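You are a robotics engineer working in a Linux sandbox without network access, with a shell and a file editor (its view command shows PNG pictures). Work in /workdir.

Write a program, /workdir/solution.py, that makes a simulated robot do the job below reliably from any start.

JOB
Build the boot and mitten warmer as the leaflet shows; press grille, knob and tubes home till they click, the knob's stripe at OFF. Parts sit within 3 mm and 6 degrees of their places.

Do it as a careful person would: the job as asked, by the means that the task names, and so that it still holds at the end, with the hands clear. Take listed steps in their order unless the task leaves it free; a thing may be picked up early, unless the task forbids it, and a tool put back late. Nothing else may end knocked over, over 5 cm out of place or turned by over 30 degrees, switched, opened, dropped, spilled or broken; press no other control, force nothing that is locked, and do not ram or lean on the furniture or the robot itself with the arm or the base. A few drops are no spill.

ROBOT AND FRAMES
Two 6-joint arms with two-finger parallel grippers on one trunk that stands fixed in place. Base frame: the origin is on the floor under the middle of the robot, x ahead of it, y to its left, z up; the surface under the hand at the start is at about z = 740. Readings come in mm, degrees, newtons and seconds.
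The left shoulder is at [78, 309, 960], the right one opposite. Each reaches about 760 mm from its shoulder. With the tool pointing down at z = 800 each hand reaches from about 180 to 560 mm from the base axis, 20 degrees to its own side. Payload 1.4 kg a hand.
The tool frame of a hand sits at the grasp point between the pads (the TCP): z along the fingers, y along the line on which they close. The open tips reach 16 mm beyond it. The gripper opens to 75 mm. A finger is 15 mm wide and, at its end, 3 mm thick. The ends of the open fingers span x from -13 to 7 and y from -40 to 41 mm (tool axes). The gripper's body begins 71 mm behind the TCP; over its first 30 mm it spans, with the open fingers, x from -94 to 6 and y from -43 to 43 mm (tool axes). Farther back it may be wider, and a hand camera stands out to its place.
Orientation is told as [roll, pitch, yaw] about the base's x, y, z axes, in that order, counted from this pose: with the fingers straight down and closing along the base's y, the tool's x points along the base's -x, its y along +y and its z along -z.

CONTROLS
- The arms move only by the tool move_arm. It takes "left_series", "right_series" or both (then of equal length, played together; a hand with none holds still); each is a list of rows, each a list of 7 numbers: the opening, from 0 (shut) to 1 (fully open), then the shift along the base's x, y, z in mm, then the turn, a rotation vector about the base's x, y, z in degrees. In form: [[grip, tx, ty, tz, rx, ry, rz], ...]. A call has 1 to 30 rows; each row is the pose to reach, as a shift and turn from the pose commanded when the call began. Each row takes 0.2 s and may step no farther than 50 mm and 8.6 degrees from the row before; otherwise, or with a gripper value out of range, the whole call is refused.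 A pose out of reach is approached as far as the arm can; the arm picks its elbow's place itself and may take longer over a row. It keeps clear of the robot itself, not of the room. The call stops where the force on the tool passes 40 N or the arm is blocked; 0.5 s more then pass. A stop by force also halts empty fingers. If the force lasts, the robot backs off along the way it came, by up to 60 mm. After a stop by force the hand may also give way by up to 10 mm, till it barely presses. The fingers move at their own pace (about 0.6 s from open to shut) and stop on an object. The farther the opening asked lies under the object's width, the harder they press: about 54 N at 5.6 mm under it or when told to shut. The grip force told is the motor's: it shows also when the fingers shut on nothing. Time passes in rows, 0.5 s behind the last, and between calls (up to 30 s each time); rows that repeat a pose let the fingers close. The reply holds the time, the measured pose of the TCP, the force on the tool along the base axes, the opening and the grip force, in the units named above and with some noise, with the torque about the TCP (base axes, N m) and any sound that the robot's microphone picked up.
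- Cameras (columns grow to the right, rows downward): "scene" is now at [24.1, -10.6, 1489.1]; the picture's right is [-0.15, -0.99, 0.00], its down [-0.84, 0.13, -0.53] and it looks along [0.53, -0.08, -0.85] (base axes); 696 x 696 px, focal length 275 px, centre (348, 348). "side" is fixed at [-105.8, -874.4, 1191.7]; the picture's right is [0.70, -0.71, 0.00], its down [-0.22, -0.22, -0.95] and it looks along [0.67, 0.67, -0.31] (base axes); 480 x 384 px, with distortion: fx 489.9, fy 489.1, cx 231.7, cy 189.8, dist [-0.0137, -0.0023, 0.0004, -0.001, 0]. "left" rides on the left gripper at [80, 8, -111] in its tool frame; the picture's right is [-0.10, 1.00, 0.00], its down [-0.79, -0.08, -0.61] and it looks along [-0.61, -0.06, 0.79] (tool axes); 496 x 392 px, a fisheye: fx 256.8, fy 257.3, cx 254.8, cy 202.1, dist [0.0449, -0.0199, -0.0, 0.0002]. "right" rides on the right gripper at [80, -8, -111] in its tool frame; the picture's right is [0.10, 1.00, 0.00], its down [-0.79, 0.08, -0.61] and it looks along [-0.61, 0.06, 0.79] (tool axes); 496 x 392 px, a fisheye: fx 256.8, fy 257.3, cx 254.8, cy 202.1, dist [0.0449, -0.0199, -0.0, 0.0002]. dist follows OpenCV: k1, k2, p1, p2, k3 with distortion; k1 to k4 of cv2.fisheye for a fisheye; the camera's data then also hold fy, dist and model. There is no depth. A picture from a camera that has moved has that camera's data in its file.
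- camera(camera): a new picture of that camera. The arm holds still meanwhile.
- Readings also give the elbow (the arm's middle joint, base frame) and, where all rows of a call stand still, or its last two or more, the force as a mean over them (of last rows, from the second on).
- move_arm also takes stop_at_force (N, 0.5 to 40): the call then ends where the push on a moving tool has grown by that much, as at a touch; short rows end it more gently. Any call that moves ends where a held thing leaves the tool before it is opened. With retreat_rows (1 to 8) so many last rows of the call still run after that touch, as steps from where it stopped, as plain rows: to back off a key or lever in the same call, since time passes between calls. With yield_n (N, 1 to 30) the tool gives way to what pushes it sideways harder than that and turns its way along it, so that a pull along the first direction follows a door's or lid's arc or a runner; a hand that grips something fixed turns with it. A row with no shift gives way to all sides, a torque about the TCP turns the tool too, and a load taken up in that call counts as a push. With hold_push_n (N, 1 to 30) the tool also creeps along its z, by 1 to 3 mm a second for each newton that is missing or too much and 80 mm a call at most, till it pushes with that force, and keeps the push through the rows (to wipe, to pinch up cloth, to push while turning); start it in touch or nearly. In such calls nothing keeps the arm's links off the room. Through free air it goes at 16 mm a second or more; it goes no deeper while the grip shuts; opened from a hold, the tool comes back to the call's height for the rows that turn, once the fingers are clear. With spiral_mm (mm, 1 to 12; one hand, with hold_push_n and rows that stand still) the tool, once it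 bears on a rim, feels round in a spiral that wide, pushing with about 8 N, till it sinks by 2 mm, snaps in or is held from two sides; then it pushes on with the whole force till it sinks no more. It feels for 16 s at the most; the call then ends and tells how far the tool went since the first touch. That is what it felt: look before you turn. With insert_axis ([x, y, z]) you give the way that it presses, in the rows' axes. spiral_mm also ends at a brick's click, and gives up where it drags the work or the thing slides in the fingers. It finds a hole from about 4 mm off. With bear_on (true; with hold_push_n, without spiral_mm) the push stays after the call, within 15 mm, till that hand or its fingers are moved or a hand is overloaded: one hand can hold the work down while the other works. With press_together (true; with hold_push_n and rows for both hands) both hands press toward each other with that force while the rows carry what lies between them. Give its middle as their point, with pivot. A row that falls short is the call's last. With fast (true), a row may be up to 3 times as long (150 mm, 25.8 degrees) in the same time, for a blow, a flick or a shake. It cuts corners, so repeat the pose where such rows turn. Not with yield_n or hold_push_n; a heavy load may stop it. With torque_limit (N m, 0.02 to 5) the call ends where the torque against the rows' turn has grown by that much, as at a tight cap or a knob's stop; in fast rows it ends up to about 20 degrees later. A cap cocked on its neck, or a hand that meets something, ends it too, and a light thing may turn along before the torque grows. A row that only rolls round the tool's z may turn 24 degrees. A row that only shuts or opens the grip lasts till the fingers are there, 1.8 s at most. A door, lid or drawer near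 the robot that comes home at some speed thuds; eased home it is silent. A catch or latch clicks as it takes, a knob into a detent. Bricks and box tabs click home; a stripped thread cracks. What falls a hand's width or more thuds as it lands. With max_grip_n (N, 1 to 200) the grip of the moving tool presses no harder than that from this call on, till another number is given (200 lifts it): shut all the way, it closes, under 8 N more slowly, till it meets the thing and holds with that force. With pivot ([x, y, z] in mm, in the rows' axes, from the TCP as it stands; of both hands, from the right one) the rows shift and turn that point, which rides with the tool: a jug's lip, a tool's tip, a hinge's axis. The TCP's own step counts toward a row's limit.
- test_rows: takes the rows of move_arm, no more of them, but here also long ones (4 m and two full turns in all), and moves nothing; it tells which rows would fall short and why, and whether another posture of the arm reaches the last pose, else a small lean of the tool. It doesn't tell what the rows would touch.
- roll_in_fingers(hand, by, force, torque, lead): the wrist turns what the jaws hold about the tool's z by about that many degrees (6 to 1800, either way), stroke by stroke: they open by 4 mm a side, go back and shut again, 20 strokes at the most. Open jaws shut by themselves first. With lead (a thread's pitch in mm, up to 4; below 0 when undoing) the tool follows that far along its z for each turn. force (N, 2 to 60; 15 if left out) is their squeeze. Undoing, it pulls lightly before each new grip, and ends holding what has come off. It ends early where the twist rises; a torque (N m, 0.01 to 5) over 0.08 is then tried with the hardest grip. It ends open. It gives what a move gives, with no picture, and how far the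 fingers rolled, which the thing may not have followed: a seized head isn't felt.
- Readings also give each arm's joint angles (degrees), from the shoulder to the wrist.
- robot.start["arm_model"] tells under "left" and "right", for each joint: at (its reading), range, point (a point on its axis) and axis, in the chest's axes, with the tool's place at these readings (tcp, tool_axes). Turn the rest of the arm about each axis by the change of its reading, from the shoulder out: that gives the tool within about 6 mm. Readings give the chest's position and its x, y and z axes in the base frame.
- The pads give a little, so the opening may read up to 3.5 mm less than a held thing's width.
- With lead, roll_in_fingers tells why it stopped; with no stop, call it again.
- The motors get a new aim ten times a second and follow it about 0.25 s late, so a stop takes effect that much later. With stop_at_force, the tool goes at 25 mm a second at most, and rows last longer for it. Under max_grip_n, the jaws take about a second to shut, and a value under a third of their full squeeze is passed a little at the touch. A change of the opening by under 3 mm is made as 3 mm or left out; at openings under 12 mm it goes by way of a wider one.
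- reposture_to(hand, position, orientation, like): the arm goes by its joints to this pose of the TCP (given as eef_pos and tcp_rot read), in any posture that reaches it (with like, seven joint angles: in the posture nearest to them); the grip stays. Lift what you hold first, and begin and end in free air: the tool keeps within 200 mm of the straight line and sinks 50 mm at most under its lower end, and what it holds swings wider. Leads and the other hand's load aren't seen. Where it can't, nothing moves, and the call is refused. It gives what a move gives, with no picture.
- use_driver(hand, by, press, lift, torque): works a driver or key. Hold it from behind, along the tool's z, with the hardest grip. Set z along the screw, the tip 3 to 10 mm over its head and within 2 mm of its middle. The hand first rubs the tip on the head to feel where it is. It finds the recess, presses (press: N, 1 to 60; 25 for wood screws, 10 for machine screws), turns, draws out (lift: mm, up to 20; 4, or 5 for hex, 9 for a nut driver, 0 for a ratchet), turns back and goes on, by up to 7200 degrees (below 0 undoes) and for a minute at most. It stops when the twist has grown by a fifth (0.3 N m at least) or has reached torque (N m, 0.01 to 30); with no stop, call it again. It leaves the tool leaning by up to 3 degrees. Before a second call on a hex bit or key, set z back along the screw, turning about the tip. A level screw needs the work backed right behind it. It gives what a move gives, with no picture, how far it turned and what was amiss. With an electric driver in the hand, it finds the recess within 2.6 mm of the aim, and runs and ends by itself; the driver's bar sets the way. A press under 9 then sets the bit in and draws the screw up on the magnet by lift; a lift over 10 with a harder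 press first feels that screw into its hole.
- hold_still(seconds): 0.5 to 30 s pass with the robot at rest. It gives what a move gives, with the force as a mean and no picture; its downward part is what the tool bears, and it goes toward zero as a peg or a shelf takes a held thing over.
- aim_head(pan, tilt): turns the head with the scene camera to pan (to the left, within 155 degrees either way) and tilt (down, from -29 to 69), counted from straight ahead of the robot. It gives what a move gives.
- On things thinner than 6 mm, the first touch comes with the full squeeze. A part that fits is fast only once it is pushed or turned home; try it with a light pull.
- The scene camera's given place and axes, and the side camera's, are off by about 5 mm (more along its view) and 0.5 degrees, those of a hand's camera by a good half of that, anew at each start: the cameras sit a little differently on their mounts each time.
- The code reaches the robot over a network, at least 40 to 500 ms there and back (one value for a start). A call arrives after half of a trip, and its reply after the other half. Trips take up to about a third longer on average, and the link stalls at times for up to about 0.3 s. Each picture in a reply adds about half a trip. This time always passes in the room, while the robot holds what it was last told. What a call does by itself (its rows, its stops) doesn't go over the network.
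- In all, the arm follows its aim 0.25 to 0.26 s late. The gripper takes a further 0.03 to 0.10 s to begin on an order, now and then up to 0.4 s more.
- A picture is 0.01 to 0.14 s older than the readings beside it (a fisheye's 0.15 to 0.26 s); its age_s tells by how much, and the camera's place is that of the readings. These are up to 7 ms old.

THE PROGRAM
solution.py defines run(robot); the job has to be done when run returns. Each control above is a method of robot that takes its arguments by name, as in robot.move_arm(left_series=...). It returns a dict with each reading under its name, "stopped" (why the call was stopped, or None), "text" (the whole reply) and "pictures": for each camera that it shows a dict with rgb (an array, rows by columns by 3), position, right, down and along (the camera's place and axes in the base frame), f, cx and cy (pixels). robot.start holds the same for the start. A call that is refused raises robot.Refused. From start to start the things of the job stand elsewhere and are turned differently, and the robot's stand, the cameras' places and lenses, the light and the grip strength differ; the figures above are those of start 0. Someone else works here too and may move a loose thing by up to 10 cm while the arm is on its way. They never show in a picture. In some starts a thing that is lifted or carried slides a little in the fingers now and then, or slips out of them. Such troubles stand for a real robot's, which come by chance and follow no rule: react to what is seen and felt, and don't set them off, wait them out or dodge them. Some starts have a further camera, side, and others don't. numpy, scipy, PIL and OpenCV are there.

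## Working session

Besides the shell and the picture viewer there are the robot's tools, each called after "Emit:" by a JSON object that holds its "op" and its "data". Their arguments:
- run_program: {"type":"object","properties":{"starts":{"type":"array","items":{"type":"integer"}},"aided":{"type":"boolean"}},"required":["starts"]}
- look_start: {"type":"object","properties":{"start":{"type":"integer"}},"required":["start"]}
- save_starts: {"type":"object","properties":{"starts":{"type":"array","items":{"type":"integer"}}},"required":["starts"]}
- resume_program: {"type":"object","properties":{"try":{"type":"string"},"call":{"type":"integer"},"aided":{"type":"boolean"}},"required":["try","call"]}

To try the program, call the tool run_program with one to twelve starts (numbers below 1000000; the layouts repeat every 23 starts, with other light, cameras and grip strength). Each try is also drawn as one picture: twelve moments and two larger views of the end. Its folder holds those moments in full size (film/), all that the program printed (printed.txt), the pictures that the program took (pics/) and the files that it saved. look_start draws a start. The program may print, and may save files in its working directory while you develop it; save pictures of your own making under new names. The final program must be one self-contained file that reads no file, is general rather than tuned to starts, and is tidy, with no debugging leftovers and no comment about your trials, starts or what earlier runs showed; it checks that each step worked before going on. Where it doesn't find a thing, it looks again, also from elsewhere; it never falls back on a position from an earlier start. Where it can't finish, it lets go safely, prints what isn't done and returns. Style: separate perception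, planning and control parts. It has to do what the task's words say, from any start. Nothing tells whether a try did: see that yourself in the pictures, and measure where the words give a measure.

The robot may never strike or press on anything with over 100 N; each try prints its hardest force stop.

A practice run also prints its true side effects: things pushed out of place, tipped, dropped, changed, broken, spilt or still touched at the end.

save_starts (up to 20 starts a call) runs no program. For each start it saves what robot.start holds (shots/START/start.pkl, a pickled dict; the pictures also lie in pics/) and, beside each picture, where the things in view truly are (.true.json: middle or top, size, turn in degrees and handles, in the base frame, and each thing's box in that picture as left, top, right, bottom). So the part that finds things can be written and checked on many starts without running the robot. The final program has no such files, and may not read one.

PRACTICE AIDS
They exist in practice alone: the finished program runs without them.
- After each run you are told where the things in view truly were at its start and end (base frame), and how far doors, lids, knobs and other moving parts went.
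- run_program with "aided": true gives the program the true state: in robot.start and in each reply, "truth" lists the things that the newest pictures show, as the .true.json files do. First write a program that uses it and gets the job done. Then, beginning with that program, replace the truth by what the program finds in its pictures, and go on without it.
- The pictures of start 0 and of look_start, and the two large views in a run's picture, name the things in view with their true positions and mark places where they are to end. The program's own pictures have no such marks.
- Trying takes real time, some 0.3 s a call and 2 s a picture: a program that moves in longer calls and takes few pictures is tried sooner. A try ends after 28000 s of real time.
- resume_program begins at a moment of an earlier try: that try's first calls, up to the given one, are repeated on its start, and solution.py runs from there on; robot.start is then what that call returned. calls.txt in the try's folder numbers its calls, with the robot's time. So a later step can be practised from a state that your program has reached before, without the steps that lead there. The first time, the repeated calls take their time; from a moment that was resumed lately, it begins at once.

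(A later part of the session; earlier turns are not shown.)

```bash
cd /workdir; cat src/c_kit.py; cat src/b_robot.py
```

```text
# ======================================================================================
# Model of the kit
# ======================================================================================

TABLE_HEIGHT = 740.0
TABLE = Solid(shift(700, 0, TABLE_HEIGHT - 100), (900, 1200, 100))
WORK_AREA = np.array([[180.0, -760.0], [1000.0, 760.0]])      # where things are looked for


class Shape:
    """A body made of convex pieces, each given by points whose hull it is."""

    def __init__(self, colour, hulls, seeds):
        self.colour, self.hulls = colour, hulls
        self.seeds = np.stack(grid([-seeds, 0, seeds], [-seeds, 0, seeds], 0), -1)

    def outwards(self, points, directions, eye):
        return unit(np.cross(points - eye, directions))

    def core(self, pose, outline):
        """Points that are seen well within the outline."""
        return (outline[::2] + origin(pose)) / 2

    def contours(self, pose, eye):
        """Like the outline, with any edges that show within it."""
        return self.outline(pose, eye)

    def outline(self, pose, eye, count=120):
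        """Points on the outline as an eye sees it, and its direction there, anticlockwise."""
        along = unit(origin(pose) - eye)
        across = unit(np.cross(along, [0.01, 1, 0.02]))
        axes = np.array([across, np.cross(across, along), along]).T

        def flatten(points):
            local = (points - eye) @ axes
            return local[:, :2] / np.maximum(local[:, 2:], 1)

        loops = []
        for hull in self.hulls:
            points = apply(pose, hull)
            order = cv2.convexHull(np.float32(1000 * flatten(points)), returnPoints=False)[:, 0]
            loops.append(points[np.r_[order, order[0]]])
        flats = [flatten(loop) for loop in loops]
        lengths = [np.r_[0, np.cumsum(np.linalg.norm(np.diff(f, axis=0), axis=1))] for f in flats]
        step = max(length[-1] for length in lengths) / count
        points, directions = [], []
        for loop, length in zip(loops, lengths):
            at = np.interp(np.arange(step / 2, length[-1], step), length, np.arange(len(loop)))
            k = at.astype(int)
            way = loop[k + 1] - loop[k]
            spots = loop[k] + (at - k)[:, None] * way
            outside = np.ones(len(k), bool)
            for other, flat in zip(loops, flats):
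                if other is not loop:
                    normals = unit(np.diff(flat, axis=0)[:, ::-1] * [1, -1])
                    beyond = ((flatten(spots)[:, None] - flat[:-1]) * normals).sum(-1).max(1)
                    outside &= beyond > step / 4
            points.append(spots[outside])
            directions.append(unit(way[outside]))
        return np.concatenate(points), np.concatenate(directions)


class Block(Shape):
    """A box that stands on the table, with its origin in the middle of its top."""

    def __init__(self, colour, size, clutter=0.0):
        self.half, self.clutter = np.array(size) / 2, clutter
        self.top = TABLE_HEIGHT + size[2]
        super().__init__(colour, [Solid(shift(0, 0, -self.half[2]), self.half).corners()], 20)

    def solids(self, pose):
        """The box, and a bar for the pegs or other clutter along its top."""
        box = Solid(pose @ shift(0, 0, -self.half[2]), self.half)
        bar = Solid(pose, (self.half[0] - 22, 13, self.clutter))
        return [box, bar] if self.clutter else [box]

    def stances(self):
        return shift(0, 0, self.top) @ turn(2, np.arange(0, 180, 5) * DEG)

    def on_table(self, pose):
        return shift(*origin(pose)[:2], self.top) @ turn(2, heading_of(pose))


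class Plate(Block):
    """A block that is known by the outline of its lid and of the holes (x, y, radius) in it."""

    def __init__(self, colour, size, lid, holes):
        super().__init__(colour, size)
        self.lid = lid
        corners = np.array([(1, -1, 0), (1, 1, 0), (-1, 1, 0), (-1, -1, 0)]) * self.half
        points, directions = [], []
        for a, b in zip(corners, np.roll(corners, -1, 0)):
            points.append(np.linspace(a, b, int(np.linalg.norm(b - a) / 5))[1:-1])
            directions.append(np.tile(unit(b - a), (len(points[-1]), 1)))
        self.outer_count = sum(map(len, points))
        for x, y, radius in holes:
            points.append([x, y, 0] + radius * spokes(40))
            directions.append(np.cross(spokes(40), UP))
        self.points, self.directions = np.concatenate(points), np.concatenate(directions)

    def outline(self, pose, eye, count=120):
        every = 1 if count > 100 else 4
        return apply(pose, self.points[::every]), self.directions[::every] @ pose[:3, :3].T

    def contours(self, pose, eye):
        """Where the lid's side shows, its lower edge counts; the upper one only if well apart."""
        way = apply(inverse(pose), [eye]) - self.points
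        ahead = (way * np.cross(self.directions, UP)).sum(1)
        lower = (ahead > 0) & (np.arange(len(way)) < self.outer_count)
        upper = ~lower | (self.lid * ahead > 0.05 * (way ** 2).sum(1))
        points = np.r_[self.points[upper], self.points[lower] - self.lid * UP]
        directions = np.r_[self.directions[upper], self.directions[lower]]
        return apply(pose, points), directions @ pose[:3, :3].T

    def outwards(self, points, directions, eye):
        return np.cross(directions, UP)

    def core(self, pose, outline):
        return apply(pose, np.c_[np.arange(-140, 141, 20), np.full(15, 5), np.zeros(15)])

    def stances(self):
        return shift(0, 0, self.top) @ turn(2, np.arange(0, 360, 5) * DEG)


class Tent(Shape):
    """A folded card that stands on the table, with its origin in the middle of its front."""

    def __init__(self, colour, width, height, lean):
        self.half, self.lean = np.array([0, width / 2, height / 2]), lean
        super().__init__(colour, [Solid(np.eye(4), self.half).corners()], 40)

    def solids(self, pose):
        return [Solid(pose @ shift(45, 0, 0), self.half + [52, 8, 8])]

    def stances(self):
        return (turn(2, np.arange(-45, 46, 3) * DEG)
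                @ shift(0, 0, TABLE_HEIGHT + self.half[2] * np.cos(self.lean)) @ turn(1, self.lean))


def turned_points(profile):
    """Points on rings about the z axis, one ring for each (radius, height)."""
    return np.concatenate([r * spokes(48) + z * UP for r, z in profile])


class Kind(Shape):
    """A turned part, its origin halfway up its axis.

    Each profile lists (radius, height) of a convex piece; `holds` are the heights at which
    the pads may take it, and `width` is its diameter there.
    """

    def __init__(self, name, colour, profiles, width, holds):
        self.name, self.width = name, width
        self.length = max(z for profile in profiles for _, z in profile)
        self.radius = max(r for profile in profiles for r, _ in profile)
        self.holds = np.array(holds) - self.length / 2
        self.profiles = [np.array(profile, float) - [0, self.length / 2] for profile in profiles]
        super().__init__(colour, [turned_points(profile) for profile in self.profiles], 5)

    def solids(self, pose):
        return [Solid(pose @ shift(0, 0, (p[0, 1] + p[-1, 1]) / 2),
                      (p[:, 0].max(), (p[-1, 1] - p[0, 1]) / 2)) for p in self.profiles]

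    def balls(self):
        """Centres and radii of balls that fill the part."""
        balls = []
        for profile in self.profiles:
            radius, low, high = profile[:, 0].max(), profile[0, 1], profile[-1, 1]
            r = min(radius, (high - low) / 2, 8)
            for z, a in zip(*grid(np.linspace(low + r, high - r, int((high - low) / 16) + 1),
                                  np.arange(8) * np.pi / 4)):
                balls.append(((radius - r) * np.cos(a), (radius - r) * np.sin(a), z, r))
        return np.array(balls)[:, :3], np.array(balls)[:, 3]

    def standing(self):
        return shift(0, 0, TABLE_HEIGHT + self.length / 2)

    def lying(self, headings):
        return shift(0, 0, TABLE_HEIGHT + self.radius) @ turn(2, headings) @ turn(1, np.pi / 2)

    def stances(self):
        """How the part is laid out at first, over the origin."""
        return self.standing()[None]

    def fallen_stances(self):
        return self.lying(np.arange(0, 360 if self.length > 2 * self.radius else 0, 10) * DEG)


class Tube(Kind):
    """Its ends look alike but for a small chamfer at the foot, and only the foot clicks."""

    BORE = 13.0
    SQUARE_END = ((15.7, 0), (15.7, 24))
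    FOOT = ((14.2, 0), (15.7, 3.3), (15.7, 24))

    def __init__(self, name, colour, length, holds):
        super().__init__(name, colour, [[(15.8, 0), (15.8, length)]], 31.5, holds)

    def stances(self):
        return shift(0, 0, 2) @ self.lying(np.arange(0, 180, 7.5) * DEG)

    def fallen_stances(self):
        return self.standing()[None]

    def contours(self, pose, eye):
        """The outline, the near mouth, and what shows of the far mouth through it."""
        points, directions = self.outline(pose, eye)
        eye = apply(inverse(pose), [eye])[0]
        if abs(eye[2]) < self.length / 2 + 0.25 * np.hypot(eye[0], eye[1]):
            return points, directions
        sense = np.sign(eye[2])
        near, far = (self.BORE * spokes(60) + end * self.length / 2 * UP for end in (sense, -sense))
        through = far + (eye - far) * self.length / (abs(eye[2]) + self.length / 2)
        shown = np.hypot(through[:, 0], through[:, 1]) < self.BORE - 1.5
        round_it = sense * np.cross(spokes(60), UP) @ pose[:3, :3].T
        return (np.concatenate([points, apply(pose, near), apply(pose, far[shown])]),
                np.concatenate([directions, round_it, round_it[shown]]))


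SPIGOT = [(11, 0), (12, 2), (12, 18)]
IMPELLER = Kind("impeller", "yellow", [[(21.8, 0), (21.8, 3), (18, 8)], [(6.8, 6), (6.8, 26)]],
                13, [20, 23])
GRILLE = Kind("grille", "teal", [[(22.5, 0), (24, 2), (24, 7)], [(27.7, 6.5), (27.7, 21)]],
              55, [13, 16, 18.5])
KNOB = Kind("knob", "red", [[(15.6, 0), (15.6, 17), (13.6, 19)]], 31, [11, 14, 16.5])
CARTRIDGE = Kind("cartridge", "dark", [[(11.6, 0), (12.85, 2), (12.85, 40)]], 25, [31, 34, 37])
SHORT_TUBE = Tube("short tube", "grey", 90, [45, 57, 69, 80])
LONG_TUBE = Tube("long tube", "dark", 135, [68, 84, 99, 113, 125])
MITTEN = Kind("mitten nozzle", "blue",
              [SPIGOT, [(17.2, 17.5), (17.4, 34), (14.2, 62), (12.5, 70), (9.4, 75), (4.5, 78)]],
              34, [28, 36, 44, 53])
BOOT = Kind("boot nozzle", "orange",
            [SPIGOT, [(16, 17.5), (19.7, 22), (22.3, 28), (22.9, 44), (21.1, 56), (17.2, 64),
                      (10.5, 67), (2, 68.6)]], 45, [34, 40, 46, 53])
TUBES = (SHORT_TUBE, LONG_TUBE)

WELL, SHAFT = (-95.0, -34.0), (105.0, -34.0)
CARTRIDGE_HOLES = [(-20.0, -34.0), (36.0, -34.0)]
MIDDLE_SOCKETS = [(-37.0, 38.0), (37.0, 38.0)]
OUTER_SOCKETS = [(-111.0, 38.0), (111.0, 38.0)]
BASE = Plate("white", (298, 147.8, 55), 20,
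             [(*WELL, 24.4)] + [(*hole, 13.05) for hole in CARTRIDGE_HOLES]
             + [(*hole, 15.9) for hole in MIDDLE_SOCKETS + OUTER_SOCKETS])
TUBE_BOARD = Block("pine", (250, 70, 12), clutter=14)
NOZZLE_RACK = Block("pine", (250, 70, 18))
LEAFLET = Tent("white", 420, 301, 30.5 * DEG)


@dataclass(eq=False)
class Seat:
    """The place of one part; heights count from the base's top."""
    kind: Kind
    spot: tuple
    bottom: float           # of the part when it is home
    depth: float            # how far it sinks from where it first can touch
    clicks: bool = False
    on: "Seat" = None       # the seat of the part that carries it
    recess: float = 0.0     # how far the fingertips may follow the part into the base

    def pose(self):
        """In the base's frame; the knob's stripe, its x axis, points to OFF."""
        return shift(*self.spot, self.bottom + self.kind.length / 2) @ turn(2, np.pi / 2)


def leaflet_steps():
    """The seats in the leaflet's order; those within one list may be filled in any order."""
    short = [Seat(SHORT_TUBE, spot, -20, 20, True) for spot in MIDDLE_SOCKETS]
    long = [Seat(LONG_TUBE, spot, -20, 20, True) for spot in OUTER_SOCKETS]
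    return [[Seat(IMPELLER, WELL, -20, 20, recess=14)],
            [Seat(GRILLE, WELL, -6, 6, True)],
            [Seat(KNOB, SHAFT, 1, 11, True)],
            [Seat(CARTRIDGE, spot, -20, 20) for spot in CARTRIDGE_HOLES],
            short, [Seat(MITTEN, tube.spot, 53, 17, on=tube) for tube in short],
            long, [Seat(BOOT, tube.spot, 98, 17, on=tube) for tube in long]]


@dataclass(eq=False)
class Thing:
    """One thing in the room; its pose is None while nobody knows where it is."""
    shape: Shape
    pose: np.ndarray = None
    doubt: np.ndarray = None        # the covariance of its pose, once measured from close by
    last_place: np.ndarray = None   # where it was before it was lost
    seat: Seat = None
    held: bool = False
    clicked: bool = False
    foot_odds: float = 0.0          # log odds that a tube's foot is where its pose has it

    def rest_at(self, pose, seat=None):
        self.pose, self.seat, self.doubt, self.held, self.clicked = pose, seat, None, False, False

    def weigh_ends(self, evidence):
        """Adds to the odds for a tube's foot, and turns its pose round if they go against it."""
        self.foot_odds += evidence
        if self.foot_odds < 0:
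            self.pose, self.foot_odds = self.pose @ turn(0, np.pi), -self.foot_odds

    def lose(self):
        if self.pose is not None:
            self.last_place = origin(self.pose)
        self.rest_at(None)


class World:
    """What is believed about the things on the table."""

    def __init__(self, steps):
        self.base = Thing(BASE)
        self.parts = [Thing(seat.kind) for step in steps for seat in step]
        self.fixtures = [Thing(LEAFLET), Thing(NOZZLE_RACK), Thing(TUBE_BOARD)]
        self.table_edge = None          # corners of the table top, anticlockwise

    def spots(self, area, step, inset=0.0):
        """A grid over an area (two corners) of the table, at height 0."""
        spots = np.stack(grid(*(np.arange(a, b + 1, step) for a, b in area.T), 0), -1)
        if self.table_edge is not None:
            for a, b in zip(self.table_edge, np.roll(self.table_edge, -1, 0)):
                spots = spots[(spots[:, :2] - a) @ unit([a[1] - b[1], b[0] - a[0]]) > inset]
        return spots

    def raised(self, spots):
        """The same spots, set on top of the base or the boards where these lie."""
        spots = spots.copy()
        for thing in self.known(self.parts):
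            if isinstance(thing.shape, Block):
                local = np.abs(apply(inverse(thing.pose), spots))
                spots[(local < thing.shape.half)[:, :2].all(1), 2] = thing.shape.top - TABLE_HEIGHT
        return spots

    def resting(self, tube, pose):
        """How a tube that lies near a pose must rest on table and boards, with a covariance."""
        way, along = unit(pose[:3, 2] * [1, 1, 0]), np.linspace(0, tube.length / 2, 16)[1:, None]
        rests = []
        for middle in origin(pose) * [1, 1, 0] + np.r_[[0 * UP], 8 * spokes(6)]:
            back, front = (self.raised(middle + sense * along * way)[:, 2:] for sense in (-1, 1))
            slopes = (front.T - back) / (along + along.T)
            heights = back + slopes * along
            rests.append((heights.max(), slopes.flat[heights.argmax()]))
        (height, slope), (height_spread, slope_spread) = np.mean(rests, 0), np.std(rests, 0)
        pose = aligned(pose, way + slope * UP)
        pose[2, 3] = TABLE_HEIGHT + tube.radius + height
        pitching = np.r_[0, 0, 0, np.cross(way, UP)] * (0.01 + 1.5 * slope_spread + 0.15 * abs(slope))
        return pose, variances((8, 8, 0.6 + 1.5 * height_spread), (0, 0, 4)) + np.outer(pitching, pitching)

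    def over_base(self, points):
        return (np.abs(apply(inverse(self.base.pose), points)) < BASE.half)[:, :2].all(1)

    def known(self, without=()):
        return [thing for thing in [self.base] + self.fixtures + self.parts
                if thing.pose is not None and thing not in without]

    def loose(self, kind=None):
        return [part for part in self.parts
                if part.seat is None and not part.held and kind in (None, part.shape)]

    def part_in(self, seat):
        return next((part for part in self.parts if seat and part.seat is seat), None)

    def riders(self, carrier):
        return [part for part in self.parts if part.seat and part.seat.on is carrier.seat]

    def solids(self, without=()):
        solids = [solid for thing in self.known(without) for solid in thing.shape.solids(thing.pose)]
        if self.base.pose is not None and not any(part.seat for part in self.parts if part.shape is KNOB):
            solids.append(Solid(self.base.pose @ shift(*SHAFT, 6), (3, 6)))
        return solids

    def place_base(self, pose):
        """Moves the base, and with it all that is built in."""
        for part in self.parts:
            if part.seat:
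                part.pose = pose @ inverse(self.base.pose) @ part.pose
        self.base.pose = pose

    def is_home(self, part):
        """Whether a part in its seat has clicked if it should, and points to OFF if it should."""
        turned = wrap(heading_of(part.pose) - heading_of(self.goal(part.seat)))
        return ((part.clicked or not part.seat.clicks)
                and (part.shape is not KNOB or abs(turned) < 3 * DEG))

    def goal(self, seat):
        """The pose that a part is to have in a seat."""
        carrier = self.part_in(seat.on)
        if carrier is None:
            return self.base.pose @ seat.pose()
        return carrier.pose @ inverse(seat.on.pose()) @ seat.pose()


# ======================================================================================
# Model of the robot
# ======================================================================================

MIRROR = {"left": -1.0, "right": 1.0}
OTHER = {"left": "right", "right": "left"}
JOINT_LOW = np.array([-100, -60, 20, -88, 2, -118]) * DEG
JOINT_HIGH = np.array([110, 118, 175, 88, 178, 118]) * DEG
STIFFNESS = np.array([80, 80, 80, 10, 10, 10]) * 1000.0      # N mm per radian
FLEX = np.array([6, 7, 6, 5, 4, 4]) / 100       # of the links, as a share of the motors' give
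SHOULDER_OFFSET, UPPER_ARM, WRIST_LINK = 20.0, 264.0, 74.0
FOREARM = np.array([-60.0, 0.0, 245.0])
WRIST_TO_TOOL = np.array([44.0, 0.0, 166.3])
LINK_MASSES = ((1.3, (0, 0, 132)), (1.0, (-30, 0, 122)), (0.45, (0, 0, 37)), (0.37, (0, 0, 0)),
               (0.73, (15, 0, 82)))                          # kg, and where it is centred
FULL_OPENING = 75.0
POINTING_DOWN = turn(1, np.pi)
PINCH = np.array([0.0, 0.0, 8.0])           # the spot of the pads that is set on a part
TRUNK = [Solid(shift(0, 0, 1200), (60, 330)), Solid(shift(50, 0, 875), (120, 425, 22))]
BODY_ROOM = [Solid(shift(50, 0, 800), (140, 425, 100)),     # what the hand is not let into
             *(Solid(shift(60, y, 950), (80, 60)) for y in (-300, 300))]


def shoulder(side):
    return np.array([60.0, -300.0 * MIRROR[side], 960.0])


def link_frames(side, q):
    """The frames of the six joints and of the tool, for joint angles (..., 6)."""
    s = MIRROR[side]
    frames = [shift(shoulder(side)) @ turn(2, s * q[..., 0])]
    for j, link in ((1, [SHOULDER_OFFSET, 0, 0]), (2, [0, 0, UPPER_ARM]), (3, FOREARM)):
        frames.append(frames[-1] @ shift(link) @ turn(1, q[..., j]))
    frames.append(frames[-1] @ shift(0, 0, WRIST_LINK) @ turn(0, s * (q[..., 4] - np.pi / 2)))
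    frames.append(frames[-1] @ turn(2, s * q[..., 5]))
    frames.append(frames[-1] @ shift(WRIST_TO_TOOL))
    return frames


def forward(side, q):
    return link_frames(side, q)[-1]


def solve_joints(side, T):
    """Joint angles for tool poses; out of reach, the elbow's lies under its limit."""
    s = MIRROR[side]
    wrist = origin(T) - T[..., :3, :3] @ WRIST_TO_TOOL - shoulder(side)
    azimuth = np.arctan2(wrist[..., 1], wrist[..., 0])
    M = turn(2, -azimuth) @ T
    pitch = np.arctan2(M[..., 0, 2], M[..., 2, 2]) % (2 * np.pi)
    u = np.hypot(wrist[..., 0], wrist[..., 1]) - SHOULDER_OFFSET - WRIST_LINK * np.sin(pitch)
    v = wrist[..., 2] - WRIST_LINK * np.cos(pitch)
    fore = np.linalg.norm(FOREARM)
    cosine = (u * u + v * v - UPPER_ARM ** 2 - fore ** 2) / (2 * UPPER_ARM * fore)
    bend = np.arccos(np.clip(cosine, -1, 1))
    lift = np.arctan2(u, v) - np.arctan2(fore * np.sin(bend), UPPER_ARM + fore * np.cos(bend))
    elbow = bend + np.arctan2(-FOREARM[0], FOREARM[2])
    return np.stack([s * azimuth, lift, elbow, pitch - lift - elbow,
                     np.pi / 2 + s * np.arcsin(np.clip(-M[..., 1, 2], -1, 1)),
                     s * np.arctan2(M[..., 1, 0], M[..., 1, 1])], -1)


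def joint_margin(q):
    """How many degrees the joints are from their limits; a nearly straight elbow counts less."""
    room = np.minimum(q - JOINT_LOW, JOINT_HIGH - q) / DEG
    room[..., 2] = np.minimum(room[..., 2], ((q[..., 2] - JOINT_LOW[2]) / DEG - 2) / 3)
    return room.min(-1)


def joint_axes(side, frames):
    s = MIRROR[side]
    return [sign * frames[j][..., :3, axis]
            for j, (axis, sign) in enumerate(((2, s), (1, 1), (1, 1), (1, 1), (0, s), (2, s)))]


def joint_torques(side, q, force, point):
    """The joint torques (N mm) with which the hand exerts a force at a point."""
    frames = link_frames(side, q)
    return np.array([axis @ np.cross(point - origin(frames[j]), force)
                     for j, axis in enumerate(joint_axes(side, frames))])


def gravity_torques(side, q):
    """Roughly the torques (N m) that the arm's own weight puts on its joints."""
    frames = link_frames(side, q)
    axes = joint_axes(side, frames)
    torques, weight, moment = np.zeros(q.shape), 0, 0
    for j, (mass, centre) in reversed(list(enumerate(LINK_MASSES, 1))):
        weight += 9.81 * mass
        moment = moment + 9.81 * mass * apply(frames[j], [centre])[..., 0, :]
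        lever = (moment - weight * origin(frames[j])) / 1000
        torques[..., j] = axes[j][..., 1] * lever[..., 0] - axes[j][..., 0] * lever[..., 1]
    return torques


def tool_pose(heading, tilt):
    """The tool at the origin, its fingers leaning from straight down towards a heading."""
    return turn(2, heading) @ turn(1, -np.asarray(tilt, float)) @ POINTING_DOWN


def finger_thickness(z):
    return np.interp(z, [-50, 16], [25, 3])


def finger_balls():
    """Balls (x, y, z, radius) that fill a finger, y counted outwards from its pad."""
    balls = []
    for z in (14.5, 11, 6, 0, -7, -15, -24, -35, -48, -61):
        r = min(finger_thickness(z) / 2, 12)
        back = np.interp(z, [-58, -36, 8, 16], [-94, -50, -14, -7])
        count = int(np.ceil((7 - back - 2 * r) / max(1.6 * r, 5))) + 1
        balls += [(x, r, z, r) for x in np.linspace(back + r, 7 - r, count)]
    return np.array(balls)


FINGER_BALLS = finger_balls()


def nominal_camera(side):
    """The hand camera's pose in the tool frame as designed."""
    s = -MIRROR[side]
    axes = np.array([[-0.0973 * s, 0.9953, 0], [-0.787, -0.0766 * s, -0.612],
                     [-0.6095, -0.0595 * s, 0.7905]]).T
    T = shift(80, 8 * s, -111.5)
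    T[:3, :3] = Rotation.from_matrix(axes).as_matrix()
    return T


def hand_balls(side, opening):
    """Centres, in the tool frame, and radii of balls that fill the hand and its camera.

    With several openings, there is a set of centres for each.
    """
    fingers = np.r_[FINGER_BALLS, FINGER_BALLS * [1, -1, 1, 1]]
    body = [(x, y, -80, 13) for x in (-83, -57, -31, -5) for y in (-32, -11, 11, 32)]
    body += [(-44, 0, z, 32) for z in (-105, -130, -155)] + [(-84, 0, -100, 20)]
    body += [(x, -8 * MIRROR[side], -119, 9) for x in (-4, 12, 28, 44, 60)]
    camera = apply(nominal_camera(side), np.stack(grid([-6, 6], [-6, 6], [-14, -2]), -1))
    balls = np.r_[fingers, body, np.c_[camera, np.full(8, 7.5)]]
    apart = np.zeros((len(balls), 3))
    apart[:len(fingers), 1] = np.sign(fingers[:, 1]) / 2
    return balls[:, :3] + np.multiply.outer(opening, apart), balls[:, 3]


LINK_BALLS = (
    (1, [(0, 0, z, 42) for z in (90, 150, 210)] + [(0, 0, 264, 58)]),
    (2, [(-55, 0, z, 40) for z in (10, 60, 110, 160, 205)] + [(-60, 0, 245, 45)]),
    (3, [(-62, 0, 74, 40), (-35, 0, 55, 38), (0, 0, 35, 38), (0, 0, 74, 42)]),
)


def link_balls(side, q):
    """Centres and radii of balls that fill the arm between shoulder and hand."""
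    frames = link_frames(side, q)
    centres = [apply(frames[j], np.array(balls)[:, :3]) for j, balls in LINK_BALLS]
    radii = np.array([ball[3] for _, balls in LINK_BALLS for ball in balls], float)
    return np.concatenate(centres, -2), radii
```

```bash
cd /workdir; cat src/f_perception.py; cat dev/harness.py; cat dev/chk.py; cat dev/rid.py
```

```text
# ======================================================================================
# Perception: keeping the world model up to date
# ======================================================================================

BRIGHT_INSIDE = np.ones(3)


def area_around(point, reach):
    return np.array([point[:2] - reach, point[:2] + reach]).clip(*WORK_AREA)


def shows_top(view, pose):
    """Whether a view is steep enough for reading the stripe on the knob."""
    return unit(view.eye - origin(pose)) @ pose[:3, 2] > 0.5


def read_stripe(view, pose):
    """The knob's pose turned so that its x axis runs along the stripe; None if none is seen."""
    def paleness(frames, x, y):
        points = apply(frames, np.stack(grid(x, y, KNOB.length / 2 + 0.5), -1))
        pixels = view.pixels(points)
        return view.sample(view.rgb, pixels)[..., 1:].mean(-1) * (1 - view.sample(view.hidden, pixels))

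    guesses = pose @ turn(2, np.arange(0, 360, 3) * DEG)
    profile = paleness(guesses, np.arange(5.0, 12.5), [-0.7, 0.7]).mean(1)
    usual = np.median(profile)
    if profile.max() < 1.25 * usual + 10:
        return None
    pose = guesses[profile.argmax()]
    along, across = np.arange(4.0, 12.1), np.arange(-3.6, 3.7, 0.3)
    noise = 0.5 * view.pixel_size(origin(pose))
    for _ in range(2):
        pale = paleness(pose, along, across).reshape(len(along), -1) - usual
        pale = (pale - 0.3 * pale.max(1, keepdims=True)).clip(0) + 1e-6
        weights = np.r_[np.minimum(2 * pale.max(1) / pale.max(), 1) / noise, 1 / 0.8]
        middles = np.r_[pale @ across / pale.sum(1), 0]
        pose = pose @ turn(2, np.arctan(np.polyfit(np.r_[along, 0], middles, 1, w=weights)[0]))
    return pose


def leeway(shape, pose):
    """The covariance of a thing's pose as found from afar, given the ways in which it can lie."""
    if shape is LEAFLET:
        return variances((15, 15, 1), (0, 1, 4))
    if isinstance(shape, Block):
        return carried_over(variances((20, 6, 0.7), (0, 0, 4)), pose, origin(pose))
    if np.abs(pose[2, 2]) > 0.9:
        return variances((6, 6, 1.5), (0.3, 0.3, 0))
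    spin, slide = np.r_[0, 0, 0, pose[:3, 2]], np.r_[pose[:3, 2], 0, 0, 0] * 18 * (shape in TUBES)
    kept = np.eye(6) - np.outer(spin, spin)
    return kept @ variances((6, 6, 4), (5, 5, 6)) @ kept + np.outer(slide, slide)


class Perception:
    GOOD_MATCH = 0.4

    def __init__(self, robot, arms, world, calibration):
        self.robot, self.arms, self.world, self.calibration = robot, arms, world, calibration
        self.table_colours = {name: [] for name in ("scene", *MIRROR)}
        self.finger_looks = dict.fromkeys(MIRROR, 0)
        self.decoys = []            # shapes and poses that proved to be something else

    # ---- taking pictures ----

    def look(self, name):
        """A new view from a camera, calibrated on the base where that shows in it."""
        if name in MIRROR:
            self.arms[name].settle()
        picture = self.robot.camera(camera=name)["pictures"][name]
        if name == "scene":
            told = shift(picture["position"])
            axes = np.array([picture["right"], picture["down"], picture["along"]]).T
            told[:3, :3] = Rotation.from_matrix(axes).as_matrix()
            camera = partial(self.calibration.scene_camera, told)
        else:
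            arm = self.arms[name]
            self.calibration.note_posture(name, arm.q)
            camera = partial(self.calibration.hand_camera, name, arm.q, arm.play)
        view = View(picture, camera())
        if name in MIRROR and self.finger_looks[name] < 3:
            self.calibrate_on_fingers(view, camera, self.arms[name])
        self.hide_arms(view, name)
        colours = self.table_colours[name]
        seen = view.table_colour(self.world.solids())
        if seen is not None:
            colours.append(seen)
        view.balance(np.median(colours, 0) if colours else TABLE_RGB)
        view.shows_base = self.calibrate_on_base(view, camera, name)
        if view.shows_base and name in MIRROR:
            view.mark_rims(*BASE.contours(self.world.base.pose, view.eye))
        return view

    def hide_arms(self, view, name):
        for side, arm in self.arms.items():
            if side == name:
                Fingers(arm.width).hide(view, arm.tool())
            else:
                centres, radii = self.calibration.link_balls(side, arm.q)
                view.hide_balls(centres, radii + 15)
                centres, radii = hand_balls(side, arm.width)
                view.hide_balls(apply(arm.tool(), centres), radii + 12)

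    def calibrate_on_fingers(self, view, camera, arm):
        def appears(x):
            tool = self.calibration.tool(arm.side, arm.q, arm.play, x)
            return view.pose @ inverse(camera(x)) @ tool

        fit = fit_pose([view], Fingers(arm.width), arm.tool(), variances(5, 0.6),
                       reaches=(9, 6, 4, 2, 2), contrast=-BRIGHT_INSIDE)
        if fit.support > 0.6:
            self.calibration.observe(appears, fit.pose, fit.covariance + variances(0.3, 0.2))
            self.finger_looks[arm.side] += 1
            view.pose = camera()

    def calibrate_on_base(self, view, camera, name):
        """Corrects the calibration by how the base appears; tells whether it was seen."""
        def appears(x):
            return view.pose @ inverse(camera(x)) @ self.calibration.base(x)

        def fit_base():
            start = self.world.base.pose
            doubt = self.calibration.uncertainty(appears)
            rough = np.trace(doubt[3:, 3:]) > (1.5 * DEG) ** 2 and name in MIRROR
            if rough:
                start = self.turned_to_fit(view, start, origin(self.arms[name].tool()))
            return fit_pose([view], BASE, start, 9 * doubt + variances(3, 0.5),
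                            self.world.solids([self.world.base]), (7, 5, 3, 2, 2), BRIGHT_INSIDE)

        fit = None
        if self.world.base.pose is not None:
            points = BASE.outline(self.world.base.pose, view.eye)[0]
            steepness = unit(view.eye - origin(self.world.base.pose))[2]
            if view.sees(points, self.world.solids([self.world.base])).mean() < 0.2 or steepness < 0.2:
                return False
            fit = fit_base()
        if fit is None or fit.support < 0.5:
            if not self.find_base(view):
                return False
            fit = fit_base()
            if fit.support < 0.5:
                return False
        covariance = fit.covariance + variances(0.1, 0.03)
        if self.calibration.surprise(appears, fit.pose, covariance) > 7:
            self.calibration.doubt_base(10, 2)
        self.calibration.observe(appears, fit.pose, covariance)
        self.world.place_base(self.calibration.base())
        view.pose = camera()
        return True

    @staticmethod
    def turned_to_fit(view, pose, pivot):
        """The base's pose, turned about the hand until its outline lies on the white plate."""
        light = cv2.GaussianBlur(view.rgb.min(2), (0, 0), 2)
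        for span, step in ((7.5, 1.5), (1.5, 0.5)):
            angles = np.arange(-span, span + 0.1, step) * DEG
            turns = twist(np.stack(grid(0, 0, 0, angles, angles, angles), -1))
            poses = shift(pivot) @ turns @ shift(-pivot) @ pose
            outwards = 3 * np.cross(BASE.directions, UP)
            inner, outer = (view.pixels(apply(poses, (BASE.points + way)[::3]))
                            for way in (-outwards, outwards))
            free = (1 - view.sample(view.hidden, inner)) * (1 - view.sample(view.hidden, outer))
            steps = np.clip(view.sample(light, inner) - view.sample(light, outer), -40, 40)
            pose = poses[(steps * free).sum(1).argmax()]
        return pose

    def find_base(self, view):
        last = self.world.base.pose
        area = WORK_AREA if last is None else area_around(origin(last), 130)
        stances = BASE.stances()
        if last is not None:
            stances = stances[np.abs(wrap(heading_of(stances) - heading_of(last))) < 60 * DEG]
        score, pose = search(view, BASE, stances, self.world.spots(area, 8), view.hidden, 8)
        if score < self.GOOD_MATCH:
            return False
        fit = fit_pose([view], BASE, pose, variances((10, 10, 0), (0, 0, 5)),
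                       reaches=(8, 5, 3, 2, 2), contrast=BRIGHT_INSIDE)
        if fit.support < 0.45:
            return False
        self.calibration.move_base(BASE.on_table(fit.pose))
        if last is not None:
            self.calibration.doubt_base(15, 3)
        self.world.place_base(self.calibration.base())
        return True

    # ---- loose things ----

    def find_table(self, view):
        spots = np.stack(np.meshgrid(*(np.arange(a, b, 5) for a, b in WORK_AREA.T), TABLE_HEIGHT), -1)
        wood = view.sample(view.likeness("table") * (1 - view.hidden), view.pixels(spots[:, :, 0]))
        wood = cv2.morphologyEx(np.uint8(wood > 0.6), cv2.MORPH_OPEN, np.ones((7, 7)))
        _, labels, stats, _ = cv2.connectedComponentsWithStats(wood)
        large = 1 + np.flatnonzero(stats[1:, cv2.CC_STAT_AREA] > 1000)
        points = np.float32(spots[np.isin(labels, large)][:, 0, :2])
        if len(points):
            self.world.table_edge = cv2.approxPolyDP(cv2.convexHull(points), 6, True)[:, 0]

    def claimed(self, view, thing, on_base=False):
        """An image that marks what is hidden or is known to show something else.

        For a thing on the base, the top of that is left free but for its holes.
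        """
        base, blocked = self.world.base, np.zeros_like(view.hidden)
        if on_base:
            view.cover(blocked, apply(base.pose, filled(BASE.hulls[0])), 1)
            view.cover(blocked, apply(base.pose, BASE.points), -1)
            for hole in BASE.points[BASE.outer_count:].reshape(-1, 40, 3):
                view.cover(blocked, apply(base.pose, hole), 1)
        others = [(other.shape, other.pose)
                  for other in self.world.known([thing, base] if on_base else [thing])
                  if isinstance(thing.shape, Block) or other.shape not in (TUBE_BOARD, NOZZLE_RACK)]
        decoys = [decoy for decoy in self.decoys if decoy[0] is thing.shape and thing.pose is None]
        for shape, pose in others + decoys:
            for hull in shape.hulls:
                view.cover(blocked, apply(pose, hull if len(hull) > 8 else filled(hull)), 1)
        return np.maximum(blocked, view.hidden)

    def is_there(self, view, thing):
        """Whether a thing still is where it is believed to be; None if the view cannot tell."""
        shifts = np.stack(grid(np.arange(-8, 9, 2.0), np.arange(-8, 9, 2.0), 0), -1)
        if view.sees(origin(thing.pose)[None] + thing.shape.seeds).mean() < 0.5:
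            return None
        on_base = isinstance(thing.shape, Kind) and self.world.over_base(origin(thing.pose)[None])[0]
        blocked = self.claimed(view, thing, on_base)
        scores, shown = match(view, thing.shape, thing.pose, shifts, blocked, 1)
        if shown[len(shown) // 2] < 0.6:
            return True if scores.max() > self.GOOD_MATCH else None
        return bool(scores.max() > 0.25)

    def best_match(self, view, thing, area, fallen):
        """The best score and pose for a thing in an area; fallen, it may also be on the base."""
        shape = thing.shape
        step = 8 if not isinstance(shape, Kind) else 4 if shape in TUBES else 2.5
        spots = self.world.spots(area, step, 8)
        if view.fisheye is not None:
            spots = spots[np.linalg.norm(spots + TABLE_HEIGHT * UP - view.eye, axis=1) < 480]
        blocked = self.claimed(view, thing)
        searches = [(shape.stances(), spots, blocked, 0.0)]
        if fallen and isinstance(shape, Kind):
            spots = self.world.raised(spots)
            searches.append((shape.fallen_stances(), spots, blocked, 0.03))
            spots, blocked = spots[self.world.over_base(spots)], self.claimed(view, thing, True)
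            handicap = 0.3 if shape.colour == "grey" else 0.1
            searches += [(shape.stances(), spots, blocked, handicap),
                         (shape.fallen_stances(), spots, blocked, handicap + 0.03)]
        best = (0.0, None)
        for stances, spots, blocked, handicap in searches:
            if len(stances) and len(spots):
                score, pose = search(view, shape, stances, spots, blocked, step)
                best = (score - handicap, pose) if score - handicap > best[0] else best
        return best

    def find(self, view, thing, area, fallen=False):
        """Searches an area for a thing, also for it fallen over; tells whether it was found."""
        shape = thing.shape
        score, pose = self.best_match(view, thing, area, fallen)
        if score < (0.25 if isinstance(shape, Block) else self.GOOD_MATCH):
            return False
        if isinstance(shape, Block):
            pose = fit_widely([view], shape, pose, leeway(shape, pose), self.world.solids([thing])).pose
        elif view.fisheye is None:
            level = np.diag([1, 1, 0.3, 0.3, 0.3, 1] if isinstance(shape, Kind) else np.ones(6))
            pose = fit_pose([view], shape, pose, level @ leeway(shape, pose) @ level,
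                            self.world.solids([thing]), (3, 2, 2)).pose
        turned = read_stripe(view, pose) if shape is KNOB else None
        thing.rest_at(pose if turned is None else turned)
        thing.foot_odds = 0.0
        return True

    def take_stock(self, view, fallen=False):
        """Checks the loose things that a view shows, and searches it for moved and lost ones."""
        order = (LEAFLET, IMPELLER, KNOB, MITTEN, BOOT, GRILLE, SHORT_TUBE, LONG_TUBE, CARTRIDGE,
                 NOZZLE_RACK, TUBE_BOARD)
        things = sorted(self.world.fixtures + self.world.loose(), key=lambda t: order.index(t.shape))
        from_afar = view.fisheye is None
        moved = {thing: thing.pose for thing in things if thing.pose is not None
                 and (from_afar or np.linalg.norm(origin(thing.pose) - view.eye) < 380)
                 and self.is_there(view, thing) is False}
        for thing in moved:
            thing.pose = None
        for thing in things:
            if thing in moved:
                if not self.find(view, thing, area_around(origin(moved[thing]), 130), True):
                    thing.pose = moved[thing]
            elif thing.pose is None and (from_afar or isinstance(thing.shape, Kind)):
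                nearby = thing.last_place is not None and self.find(
                    view, thing, area_around(thing.last_place, 150), True)
                if not nearby:
                    self.find(view, thing, WORK_AREA, fallen)
        if from_afar:
            self.tell_boards_apart()

    def tell_boards_apart(self):
        """The two boards look alike from afar; the tubes' one is the one nearer to them."""
        boards = [thing for thing in self.world.fixtures if thing.shape is not LEAFLET]
        tubes = [origin(part.pose) for part in self.world.loose()
< truncated lines 298-338 >
...              and self.measure(view, part)):
                if gone:
                    self.decoys.append((part.shape, believed))
                part.pose = None if gone else believed
                return False
        for thing in self.world.loose() + self.world.fixtures:
            if thing is not part and thing.pose is not None and thing.shape is not LEAFLET:
                if min(solid.distance(origin(part.pose))
                       for solid in thing.shape.solids(thing.pose)) < 110:
                    self.measure(view, thing)
        return True

    # ---- parts in the hand and on the base ----

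    def measure_held(self, view, part, tool, grasps):
        """The tool's pose in the frame of the part that it holds, found near one of some
        earlier ones; None if the part is not seen."""
        def fit_near(pose):
            near, far = (carried_over(variances((mm, 0.6, mm), (0.7, degrees, 0.7)),
                                      tool @ shift(PINCH), origin(pose))
                         for mm, degrees in ((1.3, 1.5), (6, 7)))
            return fit_near_or_far(view, part.shape, pose, near, far), pose

        fit, pose = max(map(fit_near, tool @ inverse(np.array(grasps))), key=lambda f: f[0].support)
        if fit.support < 0.45:
            return None
        pose = spun_like(fit.pose, pose)
        turned = read_stripe(view, pose) if part.shape is KNOB and shows_top(view, pose) else None
        if turned is not None and turned[:3, 0] @ pose[:3, 0] > 0.9:
            pose = turned
        return inverse(pose) @ tool

    def measure_seated(self, view, part):
        """Measures a built-in part; tells whether it is in its seat, None if the view cannot."""
        goal = spun_like(self.world.goal(part.seat), part.pose)
        solids = self.world.solids([part])
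        lean = 2.5 if part.shape in TUBES and not part.clicked else 0.5
        prior = carried_over(variances((0.6, 0.6, 0.3 if part.clicked else 1.0), (lean, lean, 0)),
                             goal @ shift(0, 0, -part.shape.length / 2), origin(goal))
        fit = fit_pose([view], part.shape, goal, prior, solids, (5, 3, 2, 2))
        if fit.visible < 0.2:
            return None
        points, pixels, normals, _ = view.trace(part.shape, fit.pose, solids)
        colour = view.likeness(SHADES.get(part.shape.colour, part.shape.colour))
        if (fit.support < 0.4 or view.sample(colour, pixels - 3 * normals).mean() < 0.5
                or difference(goal, fit.pose)[2] > 3.5):
            return False
        if part.shape in TUBES:
            part.pose = spun_like(fit.pose, part.pose)
        if part.shape is KNOB:
            top = apply(goal, 11 * spokes(16) + KNOB.length / 2 * UP)
            in_view = shows_top(view, goal) and view.sees(top, solids).all()
            turned = read_stripe(view, fit.pose) if in_view else None
            if turned is None:
                return None
            part.pose = spun_like(goal, turned)
        return True

    def find_stuck(self, view, part, seat):
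        """Looks for a part that has stuck on its way into a seat; tells whether it is there."""
        pose = shift(0, 0, seat.depth / 2) @ self.world.goal(seat)
        fit = fit_widely([view], part.shape, pose, variances((1.5, 1.5, seat.depth / 2), (3, 3, 0)),
                         self.world.solids([part]))
        part.rest_at(spun_like(fit.pose, pose))
        return fit.support > 0.6


# ---------------- development harness ----------------
import pickle,time,sys,traceback,os,io
np.set_printoptions(precision=1,suppress=True,linewidth=220)
RESUME=None;STOP_AFTER=None;OVERLAYS=True
class Spy:
    def __init__(s,robot):
        s.robot=robot;s.start=robot.start;s.Refused=robot.Refused;s.n=0;s.f=open('calls.pkl','wb');pickle.dump(('start',{},robot.start),s.f);s.clock=robot.start['clock'];s.truth={};s.t0=time.time();s.rows=0;s.pics=0
        s.note(robot.start)
    def note(s,r):
        if r.get('truth'): s.seen=r['truth'] if isinstance(r['truth'],list) else r['truth'].get('things',[])
        else: s.seen=[]
        for t in s.seen:
            if t['name']=='blower base': s.truth['base']=t
    def __getattr__(s,name):
        def call(**kw):
            if name=='camera': flush()
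            try: r=getattr(s.robot,name)(**kw)
            except s.Refused as e:
                s.n+=1;pickle.dump((name,kw,str(e)),s.f);log('REFUSED',name,e);raise
            s.n+=1;pickle.dump((name,kw,r),s.f);s.f.flush()
            if 'clock' in r: s.clock=r['clock']
            if name=='camera': s.note(r);s.pics+=1;s.picn=s.n
            if r.get('stopped') or r.get('heard'): log('TEXT',name,r.get('stopped'),r.get('heard'))
            return r
        return call
SPY=None;B=None;DEPTH=[0]
LOGF=open('log.txt','w');_print=print
def log(*a): _print(f"[{SPY.n:3d} {SPY.clock:5.0f}]"+' '*DEPTH[0],*a,flush=True,file=LOGF)
def print(*a,**k): log(*a);_print(f"[{SPY.n} {SPY.clock:.0f}s]",*a,flush=True)
FITS=[]
def note_fit(view,shape,start,f):
    FITS.append((view,shape,start,f,view.pose.copy()))
def _wrap_fit(name,single):
    inner=globals()[name]
    def w(views,shape,start,*a,**k):
        FD[0]+=1
        try: f=inner(views,shape,start,*a,**k)
        finally: FD[0]-=1
        if FD[0]==0: note_fit(views if single else views[-1],shape,start,f)
        return f
    globals()[name]=w
FD=[0]
for _n,_s in (('fit_pose',0),('fit_widely',0),('fit_near_or_far',1)): _wrap_fit(_n,_s)
def nm(shape): return getattr(shape,'name',None) or {id(BASE):'base',id(LEAFLET):'leaflet',id(TUBE_BOARD):'board',id(NOZZLE_RACK):'rack'}.get(id(shape),'fingers')
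def flush():
    if FITS and OVERLAYS:
        v=FITS[-1][0]
        im=cv2.resize((255*(np.clip(v.rgb,0,255)/255.)**.75).astype(np.uint8)[:,:,::-1],None,fx=2,fy=2,interpolation=cv2.INTER_CUBIC);keep=v.pose
        for vv,shape,st,f,pose in FITS:
            if vv is not v: continue
            v.pose=pose
            for T,col in ((st,(0,0,255)),(f.pose,(0,255,0))):
                for u in v.pixels(shape.contours(T,v.eye)[0]):
                    if abs(u).max()<3000: cv2.circle(im,tuple(int(x) for x in np.round((u+.5)*2-.5)),0,col,-1)
        v.pose=keep
        cv2.imwrite(f'v{SPY.picn:03d}.jpg',im if v.fisheye is None else im[::-1,::-1],[1,88])
    FITS.clear()
def fits(shape):
    l=[(st,f) for v,s,st,f,p in FITS if s is shape]
    if not l: return ''
    st,f=l[-1];d=difference(st,f.pose)
    return f"sup {f.support:.2f} vis {f.visible:.2f} moved {np.linalg.norm(d[:3]):.1f}mm {np.linalg.norm(d[3:])/DEG:.1f}d"
def show(T): return 'None' if T is None else f"{origin(T)} lean {lean_of(T)/DEG:.0f}"
TN={'impeller':'fan impeller','grille':'fan grille','knob':'timer knob','cartridge':'charcoal cartridge','short tube':'short air tube','long tube':'long air tube','mitten nozzle':'mitten nozzle','boot nozzle':'boot nozzle'}
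def vs_truth(shape,pose):
    tb=SPY.truth.get('base');c=[t for t in SPY.seen if t['name']==TN.get(getattr(shape,'name',''))]
    if not tb or not c or pose is None or B.world.base.pose is None: return ''
    T=shift(*tb['centre'][:2],795)@turn(2,tb['yaw']*DEG);dyaw=wrap(heading_of(T)-heading_of(B.world.base.pose))
    P=T@inverse(B.world.base.pose)@pose
    t=min(c,key=lambda t:np.linalg.norm(origin(P)-t['centre']))
    out=f"ERR {origin(P)-t['centre']} tilt est {min(lean_of(P),np.pi-lean_of(P))/DEG:.0f} true {t['tilt']}"
    if shape is KNOB: out+=f" yaw err {wrap(heading_of(P)-(t['yaw']+90)*DEG)/DEG:.1f}"
    return out
def trace(cls,name,before=None,after=None):
    inner=getattr(cls,name)
    def w(self,*a,**k):
        t=time.process_time()
        if before: log(name,before(self,*a,**k));DEPTH[0]+=1
        try: r=inner(self,*a,**k)
        finally:
            if before: DEPTH[0]-=1
        if after:
            x=after(self,r,*a,**k);t=time.process_time()-t
            if x is not None: log(name+':',x,f'cpu {t:.0f}s' if t>3 else '')
        return r
    setattr(cls,name,w)
def smove(m):
    if m is None: return 'None'
    a,b=m.start@m.grasp,m.goal@m.grasp
    return f"{m.part.shape.name} {m.side} cost {m.cost:.1f} sure {m.sure} from {origin(m.start).round()} lean {180-lean_of(a)/DEG:.0f} roll {np.degrees(np.arcsin(a[2,1])):.0f} to {m.seat.spot if m.seat else origin(m.goal).round()} lean {180-lean_of(b)/DEG:.0f} hold {origin(m.grasp@shift(PINCH))[2]:.0f} open {m.opening:.0f}"
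def sgrasp(g):
    if g is None: return 'None'
    p=inverse(g);return f"at {origin(p)} ax {np.degrees(np.arctan2(p[0,2],-p[2,2])):.1f} {np.degrees(np.arcsin(p[1,2])):.1f}"
trace(Builder,'calibrate',lambda s,arm:arm.side)
trace(Builder,'survey',lambda s,*a,**k:'',lambda s,r,*a,**k:'lost: '+str([nm(t.shape) for t in s.world.parts+s.world.fixtures if t.pose is None]))
trace(Builder,'supply',lambda s,seats:f"======== {seats[0].kind.name} (real {time.time()-SPY.t0:.0f}s, {SPY.pics} pics)")
trace(Builder,'find_foot',lambda s,*a:'',lambda s,r,arm,t,v:f'odds {t.foot_odds:.1f} axis {t.pose[:3,2].round(1)}')
trace(Thing,'weigh_ends',None,lambda s,r,e:f'{e:.1f}')
for _n in ('put_right','inspect','clear_hands','put_down','look_among','fit','turn_to_off'): trace(Builder,_n,lambda s,*a,**k:'')
trace(Builder,'grip',None,lambda s,r,arm,part,*a:f"width {arm.width} {sgrasp(s.hold.grasp)}")
trace(Builder,'let_go',None,lambda s,r,*a:'')
trace(GraspPlanner,'next_move',None,lambda s,r,*a:smove(r))
trace(GraspPlanner,'righting_move',None,lambda s,r,*a:smove(r))
trace(PathPlanner,'route',None,lambda s,r,side,*a:'NONE' if r is None else (f"{side} {len(r[0])} min gap {r[1].min():.0f}" if r[1].min()<3 or len(r[0])>100 else None))
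SUR=[0]
trace(Calibration,'surprise',None,lambda s,r,*a:SUR.__setitem__(0,r))
trace(Perception,'look',None,lambda s,v,name:f"{name} base {v.shows_base} {fits(BASE)}"+(f" surprise {SUR[0]:.1f}" if v.shows_base else ''))
trace(Perception,'measure',None,lambda s,r,v,t:f"{nm(t.shape)} {r} {fits(t.shape)} {show(t.pose)} {vs_truth(t.shape,t.pose)}")
trace(Perception,'find',None,lambda s,r,v,t,*a:f"{nm(t.shape)} {show(t.pose) if r else False} {vs_truth(t.shape,t.pose)}" if v.fisheye is not None or SPY.pics>1 else None)
trace(Perception,'measure_held',None,lambda s,r,v,p,tool,g:f"{fits(p.shape)} {sgrasp(r)} {vs_truth(p.shape,tool@inverse(g[-1] if r is None else r))}")
trace(Perception,'measure_seated',None,lambda s,r,v,p:f"{nm(p.shape)} {r} {fits(p.shape)} lean {lean_of(p.pose)/DEG:.1f} {vs_truth(p.shape,p.pose)}")
trace(Insertion,'steer',None,lambda s,r,aside,stages,**o:f"aim {np.array(aside[:2],float)} F {max(x[1] for x in stages):.1f} h {stages[-1][0]:.1f} circ {o.get('circling',0)} -> {s.offset()} w {s.arm.width}")
trace(Insertion,'seek',None,lambda s,r,*a:r)
trace(Builder,'press_home',None,lambda s,r,*a:'press: '+str(s.hold.part.clicked))
trace(Perception,'find_stuck',None,lambda s,r,v,p,*a:f'{r} {fits(p.shape)} {vs_truth(p.shape,p.pose)}')
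trace(Insertion,'resists_pull',None,lambda s,r,*a:r)
def named(): return {k:v for k,v in globals().items() if isinstance(v,Shape) or (isinstance(v,type) and v.__module__==Shape.__module__)}
def save(b):
    ids={id(v):k for k,v in named().items()};ids[id(SPY)]='SPY';ids[id(b.grasp_planner.grasps)]='grasps'
    with open(f'state{SPY.n}.pkl','wb') as f:
        p=pickle.Pickler(f);p.persistent_id=lambda o:ids.get(id(o));p.dump(b.__dict__)
def load(b,file):
    objs=dict(named(),SPY=SPY,grasps=b.grasp_planner.grasps)
    class U(pickle.Unpickler):
        def persistent_load(s,k): return objs[k]
    d=U(open(file,'rb')).load()
    def fill(new,fresh):
        for k,v in fresh.__dict__.items(): new.__dict__.setdefault(k,v)
    for k in ('eyes','grasp_planner','path_planner','world','calibration'): fill(d[k],getattr(b,k))
    for s in MIRROR: fill(d['arms'][s],b.arms[s])
    b.__dict__.update(d)
    for a in b.arms.values():
        if isinstance(a.sounds,str): a.sounds=[]
class Enough(BaseException): pass
_next=Builder.next_task
def next_task(self):
    save(self)
    if STOP_AFTER and STOP_AFTER(self): raise Enough
    return _next(self)
Builder.next_task=next_task
def run(robot):
    global SPY,B
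    SPY=Spy(robot);SPY.picn=0;B=Builder(SPY)
    if RESUME:
        load(B,RESUME);SPY.n=int(RESUME.split('state')[-1][:-4])
    try: B.build()
    except Enough: pass
    except Exception: print(traceback.format_exc())
    flush();B.finish();print('UNDONE',B.undone(),f"real {time.time()-SPY.t0:.0f}s cpu {time.process_time():.0f}s pics {SPY.pics}")
"""short digest of runs: setbacks, sounds, odd fits, number of seeks, final truth check"""
import sys,re,glob
for pat in sys.argv[1:]:
  for d in sorted(glob.glob(f'/workdir/runs/{pat}*')):
    L=open(d+'/log.txt').read().splitlines();print('==',d.split('/')[-1],L[-1][:150])
    print('   seeks',sum('seek: True' in l for l in L),'failed',sum('seek: False' in l for l in L),'circles',sum(bool(re.search(r'circ [0-9]\.',l)) for l in L),'relays',sum(l.strip().endswith('put_down') for l in L),'blocked',sum('was blocked' in l for l in L))
    for l in L:
        m=re.search(r'base True sup ([0-9.]+).*surprise ([0-9.]+)',l)
        odd=m and (float(m[1])<.7 or float(m[2])>6)
        g=re.search(r'min gap (-?\d+)',l)
        e=re.search(r'measure\w*:.*(True|sup).*ERR \[([^\]]*)\]',l)
        big=e and 'False' not in l and max(abs(float(x)) for x in e[2].split())>(4 if 'held' in l or 'seated' in l else 9)
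        if odd or big or (g and int(g[1])<0) or any(k in l for k in('Setback','pop','thud','REFUSED','seek: False','press: False','Traceback','NONE','put_right','turn_to','force')) or ('TEXT' in l and 'snap' not in l): print('  ',l[:190])
import re,glob,sys,numpy as np
def vec(s): return np.array([float(x) for x in s.split()])
for pat in sys.argv[1:]:
 for d in sorted(glob.glob(f'/workdir/runs/{pat}*')):
    kind=None;line='';held=tube=None
    for l in open(d+'/log.txt'):
        m=re.search(r'======== (\w+)',l)
        if m: kind=m[1]
        if 'put_right' in l: kind=None
        if kind not in('mitten','boot'): continue
        m=re.search(r'measure_held.* ax (\S+) .*ERR \[(.*)\] tilt est (\d+) true (\d+)',l)
        if m: held=(vec(m[2]),m[1],m[3],m[4]);tube=None
        m=re.search(r'measure_seated: \w+ tube (\w+).*lean (\S+) ERR \[(.*)\]',l)
        if m: tube=(vec(m[3]),m[1],m[2])
        m=re.search(r'steer: aim \[(.*?)\] F \S+ h (\S+) circ (\S+) -> \[(.*)\]',l)
        if m:
            o=vec(m[4])
            if not line:
                e=held[0]-(tube[0] if tube else 0);t=o[:2]-e[:2]
                line=f"{d[-11:]:11} {l[1:4]} {kind[:4]} ax {float(held[1]):4.0f} tilt {held[2]}/{held[3]} tube {tube[1] if tube else '-':5} {tube[2] if tube else '-'} ez {e[2]:4.1f} true off {np.hypot(*t):.1f} read {np.hypot(*o[:2]):.1f}:"
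            line+=f" {'c' if float(m[3]) else 's' if m[2]=='-12.5' else ''}{o[2]:.1f}"
        if 'pop' in l and line: line+=' POP'
        if 'seek:' in l: print(line,l.split()[-1]);line=''
        if 'seek:' in l: skip=True
        if line and ' h 12' in l: line=''
```

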